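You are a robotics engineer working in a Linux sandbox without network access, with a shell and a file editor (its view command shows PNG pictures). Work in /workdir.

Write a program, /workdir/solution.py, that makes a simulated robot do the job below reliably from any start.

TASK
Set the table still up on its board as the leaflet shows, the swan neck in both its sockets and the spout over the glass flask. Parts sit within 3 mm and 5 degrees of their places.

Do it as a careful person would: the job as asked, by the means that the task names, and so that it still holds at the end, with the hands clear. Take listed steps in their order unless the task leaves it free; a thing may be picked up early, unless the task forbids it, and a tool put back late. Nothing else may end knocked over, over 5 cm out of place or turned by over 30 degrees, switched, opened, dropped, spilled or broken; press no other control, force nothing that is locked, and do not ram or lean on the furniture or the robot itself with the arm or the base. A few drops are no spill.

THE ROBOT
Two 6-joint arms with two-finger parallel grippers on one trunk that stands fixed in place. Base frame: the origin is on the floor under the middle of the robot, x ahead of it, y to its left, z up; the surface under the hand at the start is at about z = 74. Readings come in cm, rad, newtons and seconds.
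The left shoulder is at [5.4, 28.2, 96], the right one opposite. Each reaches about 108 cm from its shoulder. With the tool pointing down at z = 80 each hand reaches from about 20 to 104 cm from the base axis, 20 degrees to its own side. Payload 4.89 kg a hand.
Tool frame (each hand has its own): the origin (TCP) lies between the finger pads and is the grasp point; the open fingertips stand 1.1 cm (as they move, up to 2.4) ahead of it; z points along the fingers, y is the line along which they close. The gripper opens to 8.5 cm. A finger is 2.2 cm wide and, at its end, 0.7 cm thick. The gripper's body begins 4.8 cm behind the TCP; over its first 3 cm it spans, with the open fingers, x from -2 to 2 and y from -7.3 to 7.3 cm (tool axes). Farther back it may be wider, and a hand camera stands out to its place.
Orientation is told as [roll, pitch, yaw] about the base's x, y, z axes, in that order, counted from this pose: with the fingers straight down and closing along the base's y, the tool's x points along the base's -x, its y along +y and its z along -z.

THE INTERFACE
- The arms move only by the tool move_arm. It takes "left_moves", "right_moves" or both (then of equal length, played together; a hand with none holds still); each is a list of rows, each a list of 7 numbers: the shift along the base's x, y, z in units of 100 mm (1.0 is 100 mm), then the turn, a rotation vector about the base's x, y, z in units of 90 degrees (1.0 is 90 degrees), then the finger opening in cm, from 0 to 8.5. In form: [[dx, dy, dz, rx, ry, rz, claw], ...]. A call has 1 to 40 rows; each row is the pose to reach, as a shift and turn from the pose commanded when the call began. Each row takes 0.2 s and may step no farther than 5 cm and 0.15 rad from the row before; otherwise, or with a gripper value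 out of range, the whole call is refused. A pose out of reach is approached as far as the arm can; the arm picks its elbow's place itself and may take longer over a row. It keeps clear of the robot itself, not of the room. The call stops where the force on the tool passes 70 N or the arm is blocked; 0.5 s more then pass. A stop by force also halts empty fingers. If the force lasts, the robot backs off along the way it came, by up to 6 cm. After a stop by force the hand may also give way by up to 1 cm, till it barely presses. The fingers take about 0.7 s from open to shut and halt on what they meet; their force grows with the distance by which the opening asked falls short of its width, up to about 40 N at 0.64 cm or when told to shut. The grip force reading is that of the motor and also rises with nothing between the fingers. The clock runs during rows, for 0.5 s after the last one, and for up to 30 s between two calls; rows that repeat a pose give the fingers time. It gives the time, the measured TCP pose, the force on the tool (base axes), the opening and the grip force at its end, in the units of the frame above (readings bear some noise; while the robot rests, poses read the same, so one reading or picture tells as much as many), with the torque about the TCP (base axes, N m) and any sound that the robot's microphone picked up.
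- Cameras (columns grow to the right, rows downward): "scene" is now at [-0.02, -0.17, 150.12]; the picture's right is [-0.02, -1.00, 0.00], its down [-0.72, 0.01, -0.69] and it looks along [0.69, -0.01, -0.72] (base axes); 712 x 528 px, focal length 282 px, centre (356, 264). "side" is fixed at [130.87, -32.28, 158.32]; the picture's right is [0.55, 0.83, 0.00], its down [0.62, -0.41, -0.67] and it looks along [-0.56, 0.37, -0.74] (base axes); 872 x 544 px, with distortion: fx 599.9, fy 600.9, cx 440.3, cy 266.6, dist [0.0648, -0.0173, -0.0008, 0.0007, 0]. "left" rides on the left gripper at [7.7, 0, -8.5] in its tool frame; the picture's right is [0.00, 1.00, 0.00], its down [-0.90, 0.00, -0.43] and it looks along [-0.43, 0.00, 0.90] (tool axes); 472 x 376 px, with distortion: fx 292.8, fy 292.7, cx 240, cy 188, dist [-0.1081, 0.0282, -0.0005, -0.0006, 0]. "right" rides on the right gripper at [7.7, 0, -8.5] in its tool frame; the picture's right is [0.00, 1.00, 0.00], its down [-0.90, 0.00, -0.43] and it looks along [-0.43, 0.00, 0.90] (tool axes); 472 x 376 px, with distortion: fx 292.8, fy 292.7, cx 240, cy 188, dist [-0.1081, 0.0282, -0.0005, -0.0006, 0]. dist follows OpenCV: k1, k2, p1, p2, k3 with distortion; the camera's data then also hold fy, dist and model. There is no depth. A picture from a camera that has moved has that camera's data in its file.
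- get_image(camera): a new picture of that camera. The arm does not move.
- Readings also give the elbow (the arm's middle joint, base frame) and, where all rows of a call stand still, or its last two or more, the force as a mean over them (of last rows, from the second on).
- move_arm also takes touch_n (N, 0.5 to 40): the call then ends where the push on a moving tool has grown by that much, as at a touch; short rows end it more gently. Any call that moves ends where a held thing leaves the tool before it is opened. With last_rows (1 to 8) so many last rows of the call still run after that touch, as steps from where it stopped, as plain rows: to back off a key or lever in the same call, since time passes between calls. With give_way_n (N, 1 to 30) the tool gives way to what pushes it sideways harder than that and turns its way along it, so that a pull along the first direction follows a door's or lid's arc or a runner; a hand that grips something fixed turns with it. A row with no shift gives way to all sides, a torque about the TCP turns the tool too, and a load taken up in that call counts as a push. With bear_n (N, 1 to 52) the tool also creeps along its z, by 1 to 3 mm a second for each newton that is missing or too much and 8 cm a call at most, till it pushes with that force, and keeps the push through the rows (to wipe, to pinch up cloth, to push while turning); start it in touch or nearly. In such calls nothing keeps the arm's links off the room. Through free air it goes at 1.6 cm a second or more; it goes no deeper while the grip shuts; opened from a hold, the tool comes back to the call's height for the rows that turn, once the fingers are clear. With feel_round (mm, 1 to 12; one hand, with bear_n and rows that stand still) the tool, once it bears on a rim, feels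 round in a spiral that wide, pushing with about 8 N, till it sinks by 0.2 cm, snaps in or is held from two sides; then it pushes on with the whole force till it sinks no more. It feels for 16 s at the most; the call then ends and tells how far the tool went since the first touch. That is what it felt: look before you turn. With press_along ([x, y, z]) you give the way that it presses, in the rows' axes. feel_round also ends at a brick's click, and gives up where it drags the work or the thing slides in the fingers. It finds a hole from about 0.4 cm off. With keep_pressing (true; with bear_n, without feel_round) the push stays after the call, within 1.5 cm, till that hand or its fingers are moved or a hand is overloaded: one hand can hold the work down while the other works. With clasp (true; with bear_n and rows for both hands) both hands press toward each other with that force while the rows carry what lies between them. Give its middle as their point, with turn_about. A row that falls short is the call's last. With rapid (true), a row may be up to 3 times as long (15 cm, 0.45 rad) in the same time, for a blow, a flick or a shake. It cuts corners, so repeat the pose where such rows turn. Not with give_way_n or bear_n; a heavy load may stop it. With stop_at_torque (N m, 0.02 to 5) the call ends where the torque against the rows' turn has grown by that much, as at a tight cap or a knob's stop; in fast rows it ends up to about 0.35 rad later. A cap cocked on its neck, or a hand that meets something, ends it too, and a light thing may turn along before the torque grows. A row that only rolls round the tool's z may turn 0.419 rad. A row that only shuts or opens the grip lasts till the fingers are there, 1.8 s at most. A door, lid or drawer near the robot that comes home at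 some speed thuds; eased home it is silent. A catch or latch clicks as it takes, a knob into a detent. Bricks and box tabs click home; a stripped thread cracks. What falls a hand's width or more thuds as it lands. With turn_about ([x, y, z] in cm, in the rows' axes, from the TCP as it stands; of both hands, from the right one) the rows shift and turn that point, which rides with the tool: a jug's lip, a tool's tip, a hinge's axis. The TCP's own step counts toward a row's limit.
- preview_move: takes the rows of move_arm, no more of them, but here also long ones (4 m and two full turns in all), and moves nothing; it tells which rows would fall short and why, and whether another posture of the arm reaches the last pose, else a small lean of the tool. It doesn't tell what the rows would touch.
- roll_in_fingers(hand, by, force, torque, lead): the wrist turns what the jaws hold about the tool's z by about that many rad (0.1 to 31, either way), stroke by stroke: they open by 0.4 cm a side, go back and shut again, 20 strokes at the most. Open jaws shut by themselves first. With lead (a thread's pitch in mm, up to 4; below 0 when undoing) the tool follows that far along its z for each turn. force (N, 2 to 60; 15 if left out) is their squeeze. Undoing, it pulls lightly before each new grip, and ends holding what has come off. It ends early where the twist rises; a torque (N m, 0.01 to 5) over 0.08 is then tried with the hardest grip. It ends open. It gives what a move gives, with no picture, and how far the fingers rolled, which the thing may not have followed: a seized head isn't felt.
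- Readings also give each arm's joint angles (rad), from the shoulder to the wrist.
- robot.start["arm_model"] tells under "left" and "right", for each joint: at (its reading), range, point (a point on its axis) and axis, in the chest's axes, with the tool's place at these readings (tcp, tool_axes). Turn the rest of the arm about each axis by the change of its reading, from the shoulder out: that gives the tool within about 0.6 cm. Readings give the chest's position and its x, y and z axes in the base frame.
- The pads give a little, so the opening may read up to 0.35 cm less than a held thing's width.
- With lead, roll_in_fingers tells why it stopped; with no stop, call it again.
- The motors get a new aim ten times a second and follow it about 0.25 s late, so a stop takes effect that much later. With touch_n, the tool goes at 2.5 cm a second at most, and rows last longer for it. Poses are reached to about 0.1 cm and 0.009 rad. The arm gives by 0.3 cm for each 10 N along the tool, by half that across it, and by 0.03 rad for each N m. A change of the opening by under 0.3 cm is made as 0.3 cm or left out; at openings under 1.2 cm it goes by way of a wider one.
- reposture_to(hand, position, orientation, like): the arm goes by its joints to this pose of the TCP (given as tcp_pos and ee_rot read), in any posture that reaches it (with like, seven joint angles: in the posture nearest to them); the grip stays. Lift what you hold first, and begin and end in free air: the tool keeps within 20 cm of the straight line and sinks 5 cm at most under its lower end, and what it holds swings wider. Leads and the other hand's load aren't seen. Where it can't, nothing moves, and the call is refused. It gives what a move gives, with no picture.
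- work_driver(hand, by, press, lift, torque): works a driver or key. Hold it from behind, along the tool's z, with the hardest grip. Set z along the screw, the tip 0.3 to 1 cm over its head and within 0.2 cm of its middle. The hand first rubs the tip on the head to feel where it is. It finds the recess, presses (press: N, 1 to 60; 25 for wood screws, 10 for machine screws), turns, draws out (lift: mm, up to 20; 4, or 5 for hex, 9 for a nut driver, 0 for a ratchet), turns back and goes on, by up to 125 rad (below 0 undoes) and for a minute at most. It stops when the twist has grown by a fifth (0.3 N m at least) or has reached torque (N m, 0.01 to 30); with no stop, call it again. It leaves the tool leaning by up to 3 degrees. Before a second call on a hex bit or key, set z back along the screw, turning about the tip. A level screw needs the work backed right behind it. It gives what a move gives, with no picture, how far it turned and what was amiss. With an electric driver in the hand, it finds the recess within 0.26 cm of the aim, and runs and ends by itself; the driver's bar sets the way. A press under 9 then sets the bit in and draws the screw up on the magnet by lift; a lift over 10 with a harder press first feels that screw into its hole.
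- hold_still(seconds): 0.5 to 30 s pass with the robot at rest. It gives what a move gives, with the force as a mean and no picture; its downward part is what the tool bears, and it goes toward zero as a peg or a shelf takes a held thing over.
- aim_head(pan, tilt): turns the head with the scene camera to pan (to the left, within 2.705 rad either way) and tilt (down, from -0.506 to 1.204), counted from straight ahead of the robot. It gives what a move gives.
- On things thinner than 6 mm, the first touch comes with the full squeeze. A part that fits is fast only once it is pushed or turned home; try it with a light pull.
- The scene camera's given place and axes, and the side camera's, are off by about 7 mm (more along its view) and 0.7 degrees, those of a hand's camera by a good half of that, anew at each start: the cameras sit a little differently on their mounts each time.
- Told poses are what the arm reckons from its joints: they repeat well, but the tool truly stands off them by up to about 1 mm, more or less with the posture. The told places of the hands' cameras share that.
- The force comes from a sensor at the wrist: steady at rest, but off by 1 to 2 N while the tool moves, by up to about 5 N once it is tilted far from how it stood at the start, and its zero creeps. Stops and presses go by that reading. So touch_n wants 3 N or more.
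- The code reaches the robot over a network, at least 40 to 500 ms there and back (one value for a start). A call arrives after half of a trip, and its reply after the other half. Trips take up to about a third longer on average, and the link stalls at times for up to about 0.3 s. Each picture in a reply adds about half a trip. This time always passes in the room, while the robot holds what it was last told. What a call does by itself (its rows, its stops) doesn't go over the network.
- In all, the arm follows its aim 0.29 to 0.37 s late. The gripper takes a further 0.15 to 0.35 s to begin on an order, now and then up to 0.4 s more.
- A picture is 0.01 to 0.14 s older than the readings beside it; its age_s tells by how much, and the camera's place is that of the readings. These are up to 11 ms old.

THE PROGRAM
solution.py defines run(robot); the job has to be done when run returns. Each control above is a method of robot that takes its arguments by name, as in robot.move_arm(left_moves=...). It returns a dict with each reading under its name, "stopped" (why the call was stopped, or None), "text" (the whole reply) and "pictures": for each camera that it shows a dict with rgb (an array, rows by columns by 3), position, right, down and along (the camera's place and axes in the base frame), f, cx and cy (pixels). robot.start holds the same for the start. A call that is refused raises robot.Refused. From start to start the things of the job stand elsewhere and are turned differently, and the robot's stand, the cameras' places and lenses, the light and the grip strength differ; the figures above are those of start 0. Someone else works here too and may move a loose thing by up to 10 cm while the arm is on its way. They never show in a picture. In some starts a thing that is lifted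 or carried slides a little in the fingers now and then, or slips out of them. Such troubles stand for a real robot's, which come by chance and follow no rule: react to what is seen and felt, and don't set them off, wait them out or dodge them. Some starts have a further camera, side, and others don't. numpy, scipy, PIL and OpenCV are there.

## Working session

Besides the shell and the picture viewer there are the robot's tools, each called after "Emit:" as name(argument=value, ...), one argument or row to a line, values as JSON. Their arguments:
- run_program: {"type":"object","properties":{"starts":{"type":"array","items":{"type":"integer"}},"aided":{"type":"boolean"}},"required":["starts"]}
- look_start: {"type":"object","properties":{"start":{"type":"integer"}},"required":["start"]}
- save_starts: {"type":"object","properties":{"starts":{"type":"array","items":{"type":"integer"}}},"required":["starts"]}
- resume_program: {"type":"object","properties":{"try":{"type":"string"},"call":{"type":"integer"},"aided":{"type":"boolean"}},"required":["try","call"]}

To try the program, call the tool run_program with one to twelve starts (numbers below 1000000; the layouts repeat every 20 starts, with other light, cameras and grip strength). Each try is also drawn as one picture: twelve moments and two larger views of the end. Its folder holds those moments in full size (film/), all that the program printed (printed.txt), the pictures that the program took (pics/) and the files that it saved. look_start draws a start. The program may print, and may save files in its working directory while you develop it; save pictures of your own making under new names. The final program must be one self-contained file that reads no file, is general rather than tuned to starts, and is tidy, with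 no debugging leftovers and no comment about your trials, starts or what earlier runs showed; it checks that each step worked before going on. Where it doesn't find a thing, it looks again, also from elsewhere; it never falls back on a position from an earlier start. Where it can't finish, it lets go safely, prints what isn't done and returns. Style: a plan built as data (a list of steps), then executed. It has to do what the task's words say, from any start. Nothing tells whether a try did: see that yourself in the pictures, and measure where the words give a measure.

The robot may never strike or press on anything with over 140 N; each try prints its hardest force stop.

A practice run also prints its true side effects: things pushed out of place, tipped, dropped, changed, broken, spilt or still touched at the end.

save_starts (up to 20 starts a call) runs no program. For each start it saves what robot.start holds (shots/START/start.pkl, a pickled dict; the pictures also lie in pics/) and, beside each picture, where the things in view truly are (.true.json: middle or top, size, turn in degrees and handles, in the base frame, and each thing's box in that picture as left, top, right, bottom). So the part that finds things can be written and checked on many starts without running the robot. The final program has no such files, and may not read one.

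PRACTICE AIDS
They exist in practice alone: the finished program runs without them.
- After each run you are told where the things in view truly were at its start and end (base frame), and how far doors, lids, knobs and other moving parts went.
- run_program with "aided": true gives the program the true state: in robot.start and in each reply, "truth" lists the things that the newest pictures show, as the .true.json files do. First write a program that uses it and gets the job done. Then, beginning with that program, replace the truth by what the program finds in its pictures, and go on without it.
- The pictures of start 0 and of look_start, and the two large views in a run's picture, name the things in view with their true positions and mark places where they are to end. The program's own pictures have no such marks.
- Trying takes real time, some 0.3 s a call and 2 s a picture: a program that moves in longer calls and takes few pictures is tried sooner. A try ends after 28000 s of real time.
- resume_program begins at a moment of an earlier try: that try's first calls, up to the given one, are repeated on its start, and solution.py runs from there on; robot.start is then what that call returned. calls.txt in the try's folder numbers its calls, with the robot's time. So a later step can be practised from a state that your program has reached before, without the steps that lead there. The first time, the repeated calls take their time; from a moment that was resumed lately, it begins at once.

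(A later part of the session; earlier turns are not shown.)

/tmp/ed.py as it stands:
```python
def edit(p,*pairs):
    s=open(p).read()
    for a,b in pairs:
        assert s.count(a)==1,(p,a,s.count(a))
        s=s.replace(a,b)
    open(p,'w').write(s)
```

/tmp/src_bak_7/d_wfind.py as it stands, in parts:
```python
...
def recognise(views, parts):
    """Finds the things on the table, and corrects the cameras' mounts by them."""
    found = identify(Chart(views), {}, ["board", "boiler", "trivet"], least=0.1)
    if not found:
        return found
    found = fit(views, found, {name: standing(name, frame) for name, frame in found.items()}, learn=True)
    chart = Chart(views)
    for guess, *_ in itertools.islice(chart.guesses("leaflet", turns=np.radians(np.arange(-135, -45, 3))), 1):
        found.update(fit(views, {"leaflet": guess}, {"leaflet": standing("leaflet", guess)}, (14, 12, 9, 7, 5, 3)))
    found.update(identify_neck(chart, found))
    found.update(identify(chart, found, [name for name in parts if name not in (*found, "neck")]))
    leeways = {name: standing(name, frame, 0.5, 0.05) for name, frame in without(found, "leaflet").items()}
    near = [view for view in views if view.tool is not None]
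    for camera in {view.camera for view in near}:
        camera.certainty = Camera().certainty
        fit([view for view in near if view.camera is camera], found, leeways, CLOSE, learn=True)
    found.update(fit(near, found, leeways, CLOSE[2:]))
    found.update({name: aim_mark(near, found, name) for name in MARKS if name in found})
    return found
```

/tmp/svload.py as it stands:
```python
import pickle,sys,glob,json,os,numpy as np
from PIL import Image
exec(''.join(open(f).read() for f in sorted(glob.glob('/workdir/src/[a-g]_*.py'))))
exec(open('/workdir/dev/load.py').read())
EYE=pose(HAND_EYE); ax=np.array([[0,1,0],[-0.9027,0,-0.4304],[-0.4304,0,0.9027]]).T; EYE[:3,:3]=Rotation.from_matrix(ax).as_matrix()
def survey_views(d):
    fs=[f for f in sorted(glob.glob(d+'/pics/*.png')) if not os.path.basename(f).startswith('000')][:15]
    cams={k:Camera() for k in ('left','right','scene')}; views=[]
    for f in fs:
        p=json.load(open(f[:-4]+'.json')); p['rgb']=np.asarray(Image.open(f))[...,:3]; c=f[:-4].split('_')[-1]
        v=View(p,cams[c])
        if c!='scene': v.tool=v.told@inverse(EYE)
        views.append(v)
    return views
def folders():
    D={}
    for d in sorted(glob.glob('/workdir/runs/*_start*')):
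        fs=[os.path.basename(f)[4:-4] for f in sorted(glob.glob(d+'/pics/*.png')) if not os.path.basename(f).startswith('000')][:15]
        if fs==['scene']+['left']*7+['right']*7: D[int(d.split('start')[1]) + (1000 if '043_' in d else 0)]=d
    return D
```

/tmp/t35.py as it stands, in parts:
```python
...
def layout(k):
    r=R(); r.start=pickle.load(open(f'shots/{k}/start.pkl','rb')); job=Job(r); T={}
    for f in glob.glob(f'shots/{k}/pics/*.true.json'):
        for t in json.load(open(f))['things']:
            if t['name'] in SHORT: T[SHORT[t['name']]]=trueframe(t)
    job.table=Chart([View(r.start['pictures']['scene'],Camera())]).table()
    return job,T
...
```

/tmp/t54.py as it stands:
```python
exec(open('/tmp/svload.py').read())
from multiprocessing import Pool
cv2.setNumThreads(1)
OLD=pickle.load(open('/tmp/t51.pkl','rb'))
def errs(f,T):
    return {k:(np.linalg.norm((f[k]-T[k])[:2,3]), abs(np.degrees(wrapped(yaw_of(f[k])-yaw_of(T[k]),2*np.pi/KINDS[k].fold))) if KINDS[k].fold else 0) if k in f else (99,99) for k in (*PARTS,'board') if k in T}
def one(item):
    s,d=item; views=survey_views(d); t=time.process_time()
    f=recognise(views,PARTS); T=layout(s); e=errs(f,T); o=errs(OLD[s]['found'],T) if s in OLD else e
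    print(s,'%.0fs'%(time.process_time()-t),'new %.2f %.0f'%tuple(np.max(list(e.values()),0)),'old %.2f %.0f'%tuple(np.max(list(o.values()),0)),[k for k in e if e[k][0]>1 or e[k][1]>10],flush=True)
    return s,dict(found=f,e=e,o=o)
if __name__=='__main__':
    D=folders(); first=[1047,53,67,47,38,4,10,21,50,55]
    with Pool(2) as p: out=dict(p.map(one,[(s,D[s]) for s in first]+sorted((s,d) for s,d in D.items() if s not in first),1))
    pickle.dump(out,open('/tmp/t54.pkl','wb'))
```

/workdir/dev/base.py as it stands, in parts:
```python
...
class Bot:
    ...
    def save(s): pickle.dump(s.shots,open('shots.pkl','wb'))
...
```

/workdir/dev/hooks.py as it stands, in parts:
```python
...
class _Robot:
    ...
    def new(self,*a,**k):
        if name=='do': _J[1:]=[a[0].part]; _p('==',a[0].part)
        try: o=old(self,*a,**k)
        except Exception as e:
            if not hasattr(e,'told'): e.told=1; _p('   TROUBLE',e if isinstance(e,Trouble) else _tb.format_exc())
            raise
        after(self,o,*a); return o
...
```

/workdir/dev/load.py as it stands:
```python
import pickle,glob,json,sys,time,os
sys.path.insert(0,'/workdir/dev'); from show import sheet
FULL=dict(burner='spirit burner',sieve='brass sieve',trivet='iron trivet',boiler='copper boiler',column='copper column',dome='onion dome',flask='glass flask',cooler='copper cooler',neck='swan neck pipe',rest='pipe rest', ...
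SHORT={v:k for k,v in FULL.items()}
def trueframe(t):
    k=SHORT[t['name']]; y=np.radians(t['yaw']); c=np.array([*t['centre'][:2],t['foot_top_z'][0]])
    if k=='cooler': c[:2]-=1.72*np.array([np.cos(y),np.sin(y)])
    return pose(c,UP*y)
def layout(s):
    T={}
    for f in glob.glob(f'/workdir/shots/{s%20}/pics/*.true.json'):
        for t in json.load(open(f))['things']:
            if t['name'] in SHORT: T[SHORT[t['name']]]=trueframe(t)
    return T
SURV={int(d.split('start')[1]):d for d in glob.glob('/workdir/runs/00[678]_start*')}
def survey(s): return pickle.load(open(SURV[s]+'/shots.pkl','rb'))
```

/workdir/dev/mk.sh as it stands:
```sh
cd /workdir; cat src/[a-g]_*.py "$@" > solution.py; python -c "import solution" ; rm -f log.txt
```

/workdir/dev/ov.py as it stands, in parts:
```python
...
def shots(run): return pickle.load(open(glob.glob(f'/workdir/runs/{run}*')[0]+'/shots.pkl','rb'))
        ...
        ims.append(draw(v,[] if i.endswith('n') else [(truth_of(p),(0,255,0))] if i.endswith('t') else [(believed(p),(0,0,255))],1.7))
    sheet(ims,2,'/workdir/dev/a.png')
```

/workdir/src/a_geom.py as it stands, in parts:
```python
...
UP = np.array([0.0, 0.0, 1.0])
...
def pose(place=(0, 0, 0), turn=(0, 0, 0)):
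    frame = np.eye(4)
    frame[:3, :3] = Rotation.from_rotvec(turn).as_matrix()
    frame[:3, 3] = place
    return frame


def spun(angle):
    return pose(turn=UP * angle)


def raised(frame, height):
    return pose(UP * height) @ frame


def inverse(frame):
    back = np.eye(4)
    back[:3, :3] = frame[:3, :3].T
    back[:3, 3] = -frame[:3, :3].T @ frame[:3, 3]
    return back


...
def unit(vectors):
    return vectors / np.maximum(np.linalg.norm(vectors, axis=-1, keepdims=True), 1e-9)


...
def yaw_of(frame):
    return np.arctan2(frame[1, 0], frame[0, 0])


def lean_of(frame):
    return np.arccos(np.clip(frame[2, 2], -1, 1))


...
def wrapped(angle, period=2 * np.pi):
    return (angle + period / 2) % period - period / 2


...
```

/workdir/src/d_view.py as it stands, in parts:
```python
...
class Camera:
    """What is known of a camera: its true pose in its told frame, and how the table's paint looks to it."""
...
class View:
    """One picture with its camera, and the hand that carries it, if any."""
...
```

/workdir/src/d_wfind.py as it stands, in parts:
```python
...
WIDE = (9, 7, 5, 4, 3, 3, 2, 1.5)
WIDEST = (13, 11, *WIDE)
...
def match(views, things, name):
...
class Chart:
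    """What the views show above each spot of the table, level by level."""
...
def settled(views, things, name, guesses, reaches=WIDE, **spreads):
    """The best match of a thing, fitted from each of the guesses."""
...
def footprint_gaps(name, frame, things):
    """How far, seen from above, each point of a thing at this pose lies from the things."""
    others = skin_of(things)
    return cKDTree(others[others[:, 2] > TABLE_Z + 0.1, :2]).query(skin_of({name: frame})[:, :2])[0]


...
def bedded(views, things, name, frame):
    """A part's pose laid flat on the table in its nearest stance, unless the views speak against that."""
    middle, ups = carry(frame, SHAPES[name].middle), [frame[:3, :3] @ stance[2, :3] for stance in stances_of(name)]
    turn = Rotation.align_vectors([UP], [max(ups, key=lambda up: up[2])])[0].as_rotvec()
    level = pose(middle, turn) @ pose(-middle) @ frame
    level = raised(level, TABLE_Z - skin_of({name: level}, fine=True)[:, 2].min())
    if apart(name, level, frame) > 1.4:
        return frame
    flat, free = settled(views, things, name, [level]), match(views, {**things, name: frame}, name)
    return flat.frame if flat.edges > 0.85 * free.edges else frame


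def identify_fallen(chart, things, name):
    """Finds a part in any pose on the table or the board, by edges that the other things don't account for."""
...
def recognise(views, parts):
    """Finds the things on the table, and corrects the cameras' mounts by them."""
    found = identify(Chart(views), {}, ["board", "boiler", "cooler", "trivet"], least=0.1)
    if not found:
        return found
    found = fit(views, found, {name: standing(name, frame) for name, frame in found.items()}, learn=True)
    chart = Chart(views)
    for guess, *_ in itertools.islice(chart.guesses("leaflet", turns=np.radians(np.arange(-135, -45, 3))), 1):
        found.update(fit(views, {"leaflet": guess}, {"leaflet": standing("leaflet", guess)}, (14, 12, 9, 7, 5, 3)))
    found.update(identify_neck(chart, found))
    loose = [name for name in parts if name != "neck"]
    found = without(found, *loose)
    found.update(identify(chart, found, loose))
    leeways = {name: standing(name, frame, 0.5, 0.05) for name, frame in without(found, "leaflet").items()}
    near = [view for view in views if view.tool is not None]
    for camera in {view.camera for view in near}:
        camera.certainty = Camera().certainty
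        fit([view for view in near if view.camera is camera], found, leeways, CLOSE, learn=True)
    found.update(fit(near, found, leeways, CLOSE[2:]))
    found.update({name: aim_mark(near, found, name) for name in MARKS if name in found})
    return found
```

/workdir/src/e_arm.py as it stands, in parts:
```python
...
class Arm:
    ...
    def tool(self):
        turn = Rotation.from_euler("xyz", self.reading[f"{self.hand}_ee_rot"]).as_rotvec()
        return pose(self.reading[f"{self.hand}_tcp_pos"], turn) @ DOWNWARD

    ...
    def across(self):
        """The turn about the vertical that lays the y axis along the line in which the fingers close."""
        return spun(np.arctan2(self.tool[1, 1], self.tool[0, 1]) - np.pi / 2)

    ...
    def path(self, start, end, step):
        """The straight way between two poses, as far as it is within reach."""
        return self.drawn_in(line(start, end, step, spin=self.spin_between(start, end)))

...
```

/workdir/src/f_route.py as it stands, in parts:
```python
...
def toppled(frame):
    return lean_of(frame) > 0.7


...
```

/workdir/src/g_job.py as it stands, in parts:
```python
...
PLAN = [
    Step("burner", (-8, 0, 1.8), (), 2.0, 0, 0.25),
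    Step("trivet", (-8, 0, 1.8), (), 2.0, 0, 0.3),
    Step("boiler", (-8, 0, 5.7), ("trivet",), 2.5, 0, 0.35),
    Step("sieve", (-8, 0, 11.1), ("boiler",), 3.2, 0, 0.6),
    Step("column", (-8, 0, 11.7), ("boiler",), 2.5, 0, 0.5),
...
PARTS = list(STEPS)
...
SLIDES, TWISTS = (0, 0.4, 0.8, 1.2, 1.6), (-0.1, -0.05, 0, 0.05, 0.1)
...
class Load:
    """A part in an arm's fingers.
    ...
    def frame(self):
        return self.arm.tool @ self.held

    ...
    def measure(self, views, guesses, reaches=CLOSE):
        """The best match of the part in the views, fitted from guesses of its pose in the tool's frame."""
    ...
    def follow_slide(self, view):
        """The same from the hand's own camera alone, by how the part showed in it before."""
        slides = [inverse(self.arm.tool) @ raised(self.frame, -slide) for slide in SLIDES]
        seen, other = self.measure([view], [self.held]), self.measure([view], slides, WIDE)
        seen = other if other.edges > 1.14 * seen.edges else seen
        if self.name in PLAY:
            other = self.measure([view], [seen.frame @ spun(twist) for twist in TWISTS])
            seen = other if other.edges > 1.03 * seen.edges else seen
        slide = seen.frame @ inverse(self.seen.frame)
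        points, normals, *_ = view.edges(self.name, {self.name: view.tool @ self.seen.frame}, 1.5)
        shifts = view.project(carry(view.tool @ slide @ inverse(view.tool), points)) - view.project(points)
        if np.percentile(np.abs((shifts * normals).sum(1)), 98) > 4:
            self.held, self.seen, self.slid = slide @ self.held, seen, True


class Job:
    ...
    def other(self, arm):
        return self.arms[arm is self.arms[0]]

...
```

```bash
cd /workdir && cat > /tmp/t56.py <<'EOF'
exec(open('/tmp/svload.py').read())
d='runs/041_start87'
if not os.path.exists('/tmp/t56.pkl'):
    views=survey_views(d); f=recognise(views,PARTS); pickle.dump((f,views[-1].camera.__dict__),open('/tmp/t56.pkl','wb'))
f,c=pickle.load(open('/tmp/t56.pkl','rb')); cam=Camera(); cam.__dict__.update(c)
def view(n,w):
    p=json.load(open(f'{d}/pics/{n}_right.json')); p['rgb']=np.asarray(Image.open(f'{d}/pics/{n}_right.png'))[...,:3]
    v=View(p,cam,None,w); v.tool=v.told@inverse(EYE); return v
b=None
vs=[view(n,8.5) for n in (416,420,424)]
y=np.radians(12)
best=settled(vs,{},'board',[pose((83.3+dx,-2.6+dy,74))@spun(np.radians(a)) for dx in (0,) for dy in (-1,0,1) for a in (8,12,16,20)],WIDEST)
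print(np.round(best.frame[:3,3],2),np.degrees(yaw_of(best.frame)),best[1:])
things={'board':best.frame}
for st in PLAN[:6]: things[st.part]=best.frame@pose(st.seat)
class A: pass
a=A(); v=view(311,2.33)
def at(v):
    a.tool=v.tool; y=v.tool[:3,1]*[1,1,0]; y=unit(y); a.across=np.eye(4); a.across[:3,:3]=np.stack([np.cross(y,UP),y,UP],1)
at(v); fl=settled([view(308,4.6)],things,'flask',[f['flask']]).frame
load=Load(a,'flask',fl,v,things); print('take',np.round(load.seen[1:],2))
for n in (314,316,320,322,325,329,331,333,337):
    v=view(n,2.33); at(v); h=load.held
    slides=[inverse(a.tool)@raised(load.frame,-s) for s in SLIDES]
    s,o=load.measure([v],[load.held]),load.measure([v],slides,WIDE)
    load.follow_slide(v)
    print(n,'seen %.2f %d other %.2f %d'%(s.edges,s.points,o.edges,o.points),'z other',np.round((a.tool@o.frame-a.tool@h)[2,3],2),'moved',np.round((load.frame-a.tool@h)[:3,3],2))
EOF
export OMP_NUM_THREADS=1; grep -n "def across" -A6 src/e_arm.py; python /tmp/t56.py
```

```text
58:    def across(self):
59-        """The turn about the vertical that lays the y axis along the line in which the fingers close."""
60-        return spun(np.arctan2(self.tool[1, 1], self.tool[0, 1]) - np.pi / 2)
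61-
62-    @property
63-    def opening(self):
64-        return self.reading[f"{self.hand}_grip_width"]
[83.93 -3.99 74.  ] 20.07373694765458 (np.float64(0.5657788845843401), np.float64(0.600955803556401), np.float64(0.6864259109026244), np.float64(0.8919795325067308), 2636)
take [  0.55   0.63   0.34   0.62 184.  ]
314 seen 0.49 67 other 0.52 69 z other 0.01 moved [0. 0. 0.]
316 seen 0.52 44 other 0.53 14 z other -1.61 moved [0. 0. 0.]
320 seen 0.37 24 other 0.49 15 z other -0.46 moved [-0.01 -0.06 -0.49]
322 seen 0.42 50 other 0.47 41 z other -1.29 moved [0. 0. 0.]
325 seen 0.33 58 other 0.34 60 z other -0.25 moved [0. 0. 0.]
329 seen 0.34 67 other 0.45 81 z other -1.26 moved [-0.01 -0.07 -1.29]
331 seen 0.20 179 other 0.32 110 z other -1.91 moved [-0.05 -0.06 -1.94]
333 seen 0.27 96 other 0.33 71 z other -1.02 moved [-0.   -0.05 -1.05]
337 seen 0.32 19 other 0.46 13 z other -0.34 moved [-0.   -0.06 -0.37]
```

```bash
cd /workdir && cat > /tmp/t57.py <<'EOF'
exec(open('/tmp/svload.py').read())
from multiprocessing import Pool
cv2.setNumThreads(1)
class A: pass
def one(path):
    S=pickle.load(open(path,'rb')); rows=[]; first=None
    for i,p in enumerate(S):
        if p.get('held') is None or p['part']=='neck' or not p['tag'].endswith('watch'): 
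            if p.get('held') is None: first=None
            continue
        name=p['part']; t=[t for t in p['truth'] or [] if t['name']==FULL[name]]
        if not t or 'mount' not in p: continue
        c=Camera(); c.mount,c.paint=p['mount'],p['paint']; v=View(p,c,p['tool'],p['w'])
        a=A(); a.tool=p['tool']; a.across=spun(np.arctan2(a.tool[1,1],a.tool[0,1])-np.pi/2)
        l=Load.__new__(Load); l.arm,l.name,l.held,l.things=a,name,p['held'],p['things']
        if toppled(l.frame): continue
        slides=[inverse(a.tool)@raised(l.frame,-s) for s in SLIDES]
        s,o=l.measure([v],[l.held]),l.measure([v],slides,WIDE)
        true=t[0]['foot_top_z'][0]-l.frame[2,3]
        rows.append((path[14:-10],i,name,p['tag'],true,t[0]['tilt'],s.edges,s.points,(a.tool@s.frame-l.frame)[2,3],o.edges,o.points,(a.tool@o.frame-l.frame)[2,3]))
    return rows
if __name__=='__main__':
    P=[p for p in sorted(glob.glob('/workdir/runs/*/shots.pkl')) if int(p[14:17])>=27]
    print(len(P),flush=True)
    with Pool(2) as p: R=sum(p.map(one,P,1),[])
    pickle.dump(R,open('/tmp/t57.pkl','wb')); print(len(R))
EOF
while pgrep -f t54.py >/dev/null; do sleep 5; done; awk '{printf "%s; ", $0}' /tmp/t54.out
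```

```text
Still running in the background as job /tmp/bash_jobs.1000/1cba07d224b7 (pid 12902).
```

```bash
cd /workdir && python - <<'EOF'
import pickle,numpy as np
o=pickle.load(open('/tmp/t54.pkl','rb')); print(len(o))
for w in ('e','o'):
    E=np.array([[v for k,v in r[w].items()] for s,r in o.items() if s not in (53,67,1047)])
    print(w,'pos mean %.3f max %.2f'%(E[...,0].mean(),E[...,0].max()),'yaw max %.1f'%E[...,1].max())
print([(s,k,np.round(v,2).tolist()) for s,r in o.items() for k,v in r['e'].items() if v[0]>0.3 or v[1]>4])
EOF
export OMP_NUM_THREADS=1 OPENBLAS_NUM_THREADS=1; timeout 560 python /tmp/t57.py
```

```text
69
e pos mean 0.237 max 99.00 yaw max 99.0
o pos mean 0.087 max 0.27 yaw max 5.9
[(1047, 'board', [8.83, 2.17]), (53, 'cooler', [0.21, 4.77]), (36, 'neck', [99, 99])]
50
728
```

```bash
cd /workdir && cat > /tmp/t58.py <<'EOF'
exec(open('/tmp/svload.py').read())
s=int(sys.argv[1]); views=survey_views(folders()[s]); T=layout(s)
_fs=find_seated; _id=identify
def find_seated(views,things,name,seats):
    o=_fs(views,things,name,seats); print('neck',np.round(o.frame[:3,3]-T['neck'][:3,3],2),'%.2f'%o.score,np.round(o[1:],2)); return o
def identify(chart,things,names,least=0.22):
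    f=_id(chart,things,names,least)
    print({k:(np.round((v-T[k])[:2,3],2).tolist(),round(np.degrees(wrapped(yaw_of(v)-yaw_of(T[k]))))) for k,v in f.items()}); return f
f=recognise(views,PARTS)
EOF
export OMP_NUM_THREADS=1; python /tmp/t58.py 36 &
python - <<'EOF'
import pickle,numpy as np
R=pickle.load(open('/tmp/t57.pkl','rb'))
import collections
for name in sorted({r[2] for r in R}):
    for tag in ('seat/hover/line_up/watch','seat/watch'):
        p=[r[7] for r in R if r[2]==name and r[3]==tag]
        if p: print(name,tag[:10],len(p),np.percentile(p,[0,5,50]).round())
print('-- switches to other, or true slides')
for r in R:
    sw=r[9]>1.14*r[6]
    est=r[11] if sw else r[8]
    if (abs(est)>0.25 or abs(r[4])>0.25): print('%s %d %s %s true %.2f tilt %d | seen %.2f n%d z%.2f | other %.2f n%d z%.2f'%(r[0],r[1],r[2],r[3][5:10],*r[4:]),'SW' if sw else '','BAD' if abs(est-r[4])>0.3 else '')
EOF
wait
```

```text
boiler seat/hover 46 [470. 567. 612.]
boiler seat/watch 46 [493. 563. 606.]
burner seat/hover 51 [200. 212. 278.]
burner seat/watch 48 [165. 174. 241.]
column seat/hover 44 [290. 298. 394.]
column seat/watch 41 [223. 237. 337.]
cooler seat/hover 42 [391. 409. 491.]
cooler seat/watch 38 [354. 373. 454.]
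dome seat/hover 39 [192. 199. 212.]
dome seat/watch 39 [191. 198. 207.]
flask seat/hover 74 [ 38.  44. 192.]
flask seat/watch 37 [ 14.  27. 165.]
sieve seat/hover 42 [106. 109. 116.]
sieve seat/watch 41 [60. 67. 75.]
trivet seat/hover 53 [368. 392. 418.]
trivet seat/watch 47 [340. 363. 396.]
-- switches to other, or true slides
027_start22 26 trivet hover true -0.44 tilt 4 | seen 0.40 n417 z-0.09 | other 0.74 n430 z-0.15 SW 
027_start26 26 trivet hover true -1.37 tilt 1 | seen 0.33 n406 z0.03 | other 0.77 n479 z-1.35 SW 
027_start31 47 column hover true -0.07 tilt 0 | seen 0.54 n398 z-0.07 | other 0.63 n392 z-0.26 SW 
027_start33 66 column hover true -1.93 tilt 0 | seen 0.26 n382 z-0.05 | other 0.52 n355 z-1.87 SW 
027_start33 68 column watch true -0.09 tilt 0 | seen 0.59 n338 z-0.10 | other 0.70 n311 z-0.36 SW 
027_start33 84 flask hover true -0.69 tilt 2 | seen 0.44 n213 z0.02 | other 0.56 n220 z-0.50 SW 
028_start17 52 boiler hover true -0.26 tilt 1 | seen 0.54 n576 z-0.09 | other 0.56 n567 z-0.09  
028_start22 55 column hover true -0.36 tilt 1 | seen 0.41 n322 z-0.10 | other 0.61 n320 z-0.46 SW 
028_start22 113 flask hover true -0.49 tilt 1 | seen 0.45 n216 z-0.00 | other 0.62 n221 z-0.36 SW 
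029_start17 31 trivet hover true -0.42 tilt 1 | seen 0.71 n442 z-0.25 | other 0.77 n453 z-0.33  
029_start17 56 column hover true -0.72 tilt 1 | seen 0.37 n346 z-0.03 | other 0.61 n359 z-0.79 SW 
029_start3 76 cooler hover true -1.79 tilt 0 | seen 0.30 n493 z-0.01 | other 0.69 n521 z-1.68 SW 
032_start20 19 burner hover true -0.53 tilt 0 | seen 0.32 n250 z-0.02 | other 0.72 n274 z-0.64 SW 
032_start21 49 column watch true 0.25 tilt 0 | seen 0.66 n343 z0.03 | other 0.66 n343 z0.03  
032_start21 58 dome hover true -1.06 tilt 0 | seen 0.26 n221 z-0.10 | other 0.67 n231 z-1.01 SW 
032_start23 31 trivet hover true -0.34 tilt 1 | seen 0.70 n446 z-0.19 | other 0.72 n452 z-0.20  
032_start25 40 sieve hover true -1.06 tilt 2 | seen 0.29 n136 z-0.03 | other 0.55 n152 z-0.94 SW 
032_start25 51 column hover true -0.92 tilt 5 | seen 0.30 n297 z0.01 | other 0.57 n298 z-0.73 SW 
032_start27 59 dome hover true -1.11 tilt 0 | seen 0.30 n211 z0.08 | other 0.63 n207 z-0.94 SW 
032_start28 100 flask hover true -0.28 tilt 1 | seen 0.59 n116 z-0.20 | other 0.60 n117 z-0.23  
032_start28 131 cooler hover true -0.53 tilt 1 | seen 0.43 n456 z-0.06 | other 0.70 n467 z-0.36 SW 
032_start31 61 flask hover true -0.29 tilt 1 | seen 0.57 n147 z-0.18 | other 0.59 n147 z-0.18  
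034_start3 53 column watch true -0.02 tilt 0 | seen 0.55 n376 z-0.01 | other 0.69 n313 z-0.26 SW 
042_start87 46 sieve hover true -0.31 tilt 0 | seen 0.53 n113 z0.00 | other 0.67 n122 z-0.26 SW 
042_start87 63 dome hover true -0.53 tilt 1 | seen 0.52 n217 z-0.11 | other 0.66 n204 z-0.39 SW 
{'board': ([0.76, -0.56], -1), 'boiler': ([0.61, -0.33], 121), 'cooler': ([3.69, 68.61], -76), 'trivet': ([0.87, -0.56], 120)}
{'rest': ([0.09, -0.03], -1)}
neck [ 0.17 -0.06  0.  ] 0.30 [5.30e-01 5.40e-01 8.20e-01 6.00e-01 6.73e+02]
{'burner': ([0.2, 0.0], -15), 'trivet': ([0.25, -0.08], 120), 'boiler': ([0.2, -0.08], 121), 'sieve': ([0.18, -0.15], -4), 'column': ([0.09, -0.11], 178), 'dome': ([0.19, -0.06], -155), 'flask': ([0.25, -0.1], 4), 'cooler': ([0.26, -0.09], -1)}
```

```bash
cd /workdir && python - <<'EOF'
exec(open('/tmp/ed.py').read())
edit('src/d_wfind.py',('''["board", "boiler", "cooler", "trivet"], least=0.1)''','''["board", "boiler", "trivet"], least=0.1)'''))
edit('src/g_job.py',
('''        """The same from the hand's own camera alone, by how the part showed in it before."""
''','''        """The same from the hand's own camera alone, by how the part showed in it before, unless it is hidden."""
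'''),
('''        seen = other if other.edges > 1.14 * seen.edges else seen
''','''        if min(seen.points, other.points) < 55:
            return
        seen = other if other.edges > 1.14 * seen.edges else seen
'''))
from PIL import Image
ims=[Image.open(f'runs/041_start87/pics/{n}_right.png') for n in (308,348,361,364,387,390)]
w,h=ims[0].size; s=Image.new('RGB',(3*w,2*h))
for i,m in enumerate(ims): s.paste(m,(i%3*w,i//3*h))
s.save('dev/a.png')
EOF
export OMP_NUM_THREADS=1; python /tmp/t56.py
```

```text
[83.93 -3.99 74.  ] 20.07373694765458 (np.float64(0.5657788845843401), np.float64(0.600955803556401), np.float64(0.6864259109026244), np.float64(0.8919795325067308), 2636)
take [  0.55   0.63   0.34   0.62 184.  ]
314 seen 0.49 67 other 0.52 69 z other 0.01 moved [0. 0. 0.]
316 seen 0.52 44 other 0.53 14 z other -1.61 moved [0. 0. 0.]
320 seen 0.37 24 other 0.49 15 z other -0.46 moved [0. 0. 0.]
322 seen 0.47 64 other 0.47 63 z other -0.0 moved [0. 0. 0.]
325 seen 0.44 60 other 0.44 60 z other -0.02 moved [0. 0. 0.]
329 seen 0.59 79 other 0.60 79 z other -0.0 moved [0. 0. 0.]
331 seen 0.52 155 other 0.53 158 z other -0.01 moved [0. 0. 0.]
333 seen 0.53 149 other 0.56 156 z other -0.0 moved [0. 0. 0.]
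337 seen 0.50 139 other 0.57 132 z other 0.01 moved [0. 0. 0.]
```

View /workdir/dev/a.png

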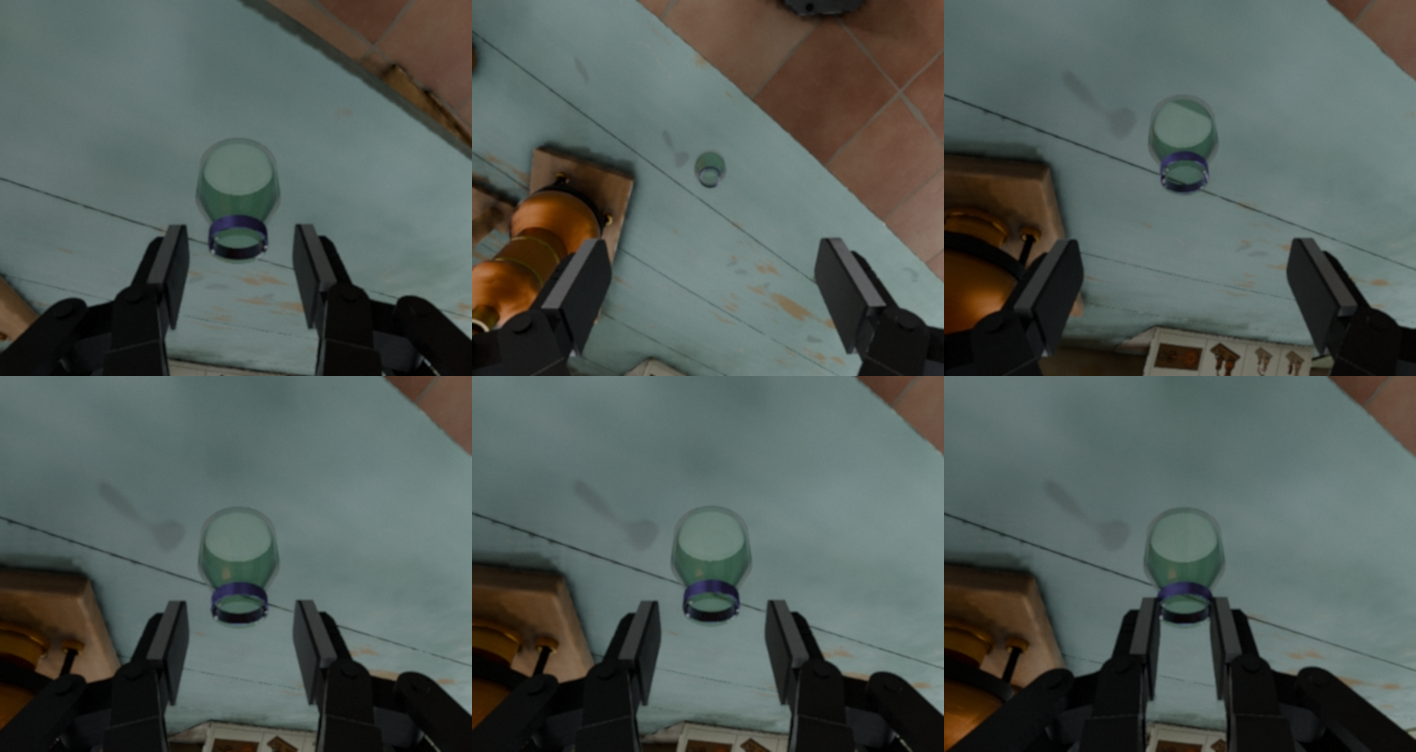

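```bash
cd /workdir && sed -n '1,/^class A/p' /tmp/t56.py | head -n -1 > /tmp/t59.py && cat >> /tmp/t59.py <<'EOF'
things.update({k:f[k] for k in ('cooler','neck','rest','leaflet')})
for ns in ((348,352,356),(371,375,379)):
    vs=[view(n,8.5) for n in ns]; spot=np.array([60,3.5]); b=(np.maximum(spot-30,(50,-60)),spot+30)
    g=identify(Chart(vs,*b),things,['flask'],least=0.1); print('upright',np.round(g['flask'][:3,3],2),'%.2f'%(m:=match(vs,{**things,**g},'flask')).score,np.round(m[1:],2))
    _b=bedded
    def bedded(views,things,name,frame):
        o=_b(views,things,name,frame); print('free',np.round(frame[:3,3],2),'lean %.1f'%np.degrees(lean_of(frame)),np.round(match(views,{**things,name:frame},name)[1:],2),'->',np.round(o[:3,3],2)); return o
    identify_fallen(Chart(vs,*b,on_wood=True),things,'flask'); bedded=_b
EOF
export OMP_NUM_THREADS=1; python /tmp/t59.py; sed -n 1,84p src/a_geom.py | grep -n "def toppled" -A4; grep -n "def set_upright" -A6 src/*.py
```

```text
[83.93 -3.99 74.  ] 20.07373694765458 (np.float64(0.5657788845843401), np.float64(0.600955803556401), np.float64(0.6864259109026244), np.float64(0.8919795325067308), 2636)
upright [60.55  3.85 74.  ] 0.39 [  0.49   0.55   0.5    0.94 356.  ]
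free [60.5   3.8  74.71] lean 2.7 [  0.61   0.56   0.46   0.98 351.  ] -> [60.5   3.8  74.71]
upright [60.59  3.85 74.  ] 0.39 [  0.48   0.53   0.51   0.93 376.  ]
free [60.5   3.77 74.75] lean 2.1 [  0.6    0.56   0.44   0.97 353.  ] -> [60.5   3.77 74.75]
src/a_geom.py:75:def set_upright(frame, height):
src/a_geom.py-76-    return pose((*frame[:2, 3], height), UP * yaw_of(frame))
src/a_geom.py-77-
src/a_geom.py-78-
src/a_geom.py-79-def wrapped(angle, period=2 * np.pi):
src/a_geom.py-80-    return (angle + period / 2) % period - period / 2
src/a_geom.py-81-
```

```bash
cd /workdir && python - <<'EOF'
exec(open('/tmp/ed.py').read())
edit('src/d_wfind.py',
('''    """A part's pose laid flat on the table in its nearest stance, unless the views speak against that."""
''','''    """A part's pose laid flat on the table in its nearest stance, unless the views show it tilted or propped up."""
'''),
('''    return flat.frame if flat.edges > 0.85 * free.edges else frame
''','''    stands_alone = lean_of(frame) < 0.15 and footprint_gaps(name, frame, things).min() > 0.5
    return flat.frame if stands_alone or flat.edges > 0.85 * free.edges else frame
'''))
EOF
export OMP_NUM_THREADS=1 OPENBLAS_NUM_THREADS=1; python /tmp/t59.py; sed 's/\[(s,D\[s\]) for s in first\]+sorted.*,1))/[(s,D[s]) for s in first],1))/; s/first=\[1047/first=[36,16,32,26,27,24,1047/; s/t54.pkl/t60.pkl/' /tmp/t54.py > /tmp/t60.py; timeout 500 python /tmp/t60.py; sh dev/mk.sh; cp solution.py /tmp/sol_clean_4.py; diff /tmp/sol_clean_3.py solution.py; awk 'length>120' solution.py
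```

```text
[83.93 -3.99 74.  ] 20.07373694765458 (np.float64(0.5657788845843401), np.float64(0.600955803556401), np.float64(0.6864259109026244), np.float64(0.8919795325067308), 2636)
upright [60.55  3.85 74.  ] 0.39 [  0.49   0.55   0.5    0.94 356.  ]
free [60.5   3.8  74.71] lean 2.7 [  0.61   0.56   0.46   0.98 351.  ] -> [60.55  3.76 74.  ]
upright [60.59  3.85 74.  ] 0.39 [  0.48   0.53   0.51   0.93 376.  ]
free [60.5   3.77 74.75] lean 2.1 [  0.6    0.56   0.44   0.97 353.  ] -> [60.47  3.8  74.  ]
16 37s new 0.15 1 old 0.15 1 []
36 37s new 0.19 1 old 0.19 1 []
32 35s new 0.10 0 old 0.10 0 []
26 38s new 0.18 0 old 0.18 0 []
27 35s new 0.21 1 old 0.21 1 []
24 37s new 0.11 1 old 0.11 1 []
1047 34s new 8.83 2 old 30.27 2 ['board']
53 35s new 0.20 5 old 99.00 99 []
67 37s new 0.21 1 old 99.00 99 []
47 36s new 0.19 1 old 0.19 1 []
38 34s new 0.15 1 old 0.15 1 []
4 38s new 0.18 1 old 0.17 1 []
10 42s new 0.13 0 old 0.12 0 []
21 40s new 0.10 1 old 0.10 1 []
50 40s new 0.12 0 old 0.12 0 []
55 40s new 0.17 1 old 0.17 1 []
840,841c840,841
<     """Finds the named things upright on the spots that the known things leave free; surest first."""
<     options = []
---
>     """Finds the named things upright on the spots that the known things leave free, as they match best together."""
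>     choices = [(0, {})]
844,849c844,849
<         options += [(name, settled(chart.views, things, name, poses)) for poses in itertools.islice(spots, 5)]
<     found = {}
<     for name, option in sorted(options, key=lambda pair: -pair[1].score):
<         if name not in found and option.score > least and not overlaps(name, option.frame, {**things, **found}):
<             found[name] = option.frame
<     return found
---
>         options = [settled(chart.views, things, name, poses) for poses in itertools.islice(spots, 5)]
>         choices += [(total + option.score - least, {**found, name: option.frame})
>                     for option in options if option.score > least
>                     for total, found in choices if not overlaps(name, option.frame, {**things, **found})]
>         choices = sorted(choices, key=lambda choice: -choice[0])[:30]
>     return choices[0][1]
903c903
<     """A part's pose laid flat on the table in its nearest stance, unless the views speak against that."""
---
>     """A part's pose laid flat on the table in its nearest stance, unless the views show it tilted or propped up."""
911c911,912
<     return flat.frame if flat.edges > 0.85 * free.edges else frame
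---
>     stands_alone = lean_of(frame) < 0.15 and footprint_gaps(name, frame, things).min() > 0.5
>     return flat.frame if stands_alone or flat.edges > 0.85 * free.edges else frame
1004c1005,1007
<     found.update(identify(chart, found, [name for name in parts if name not in (*found, "neck")]))
---
>     loose = [name for name in parts if name != "neck"]
>     found = without(found, *loose)
>     found.update(identify(chart, found, loose))
1488c1491
<         """The same from the hand's own camera alone, by how the part showed in it before."""
---
>         """The same from the hand's own camera alone, by how the part showed in it before, unless it is hidden."""
1490a1494,1495
>         if min(seen.points, other.points) < 55:
>             return
```

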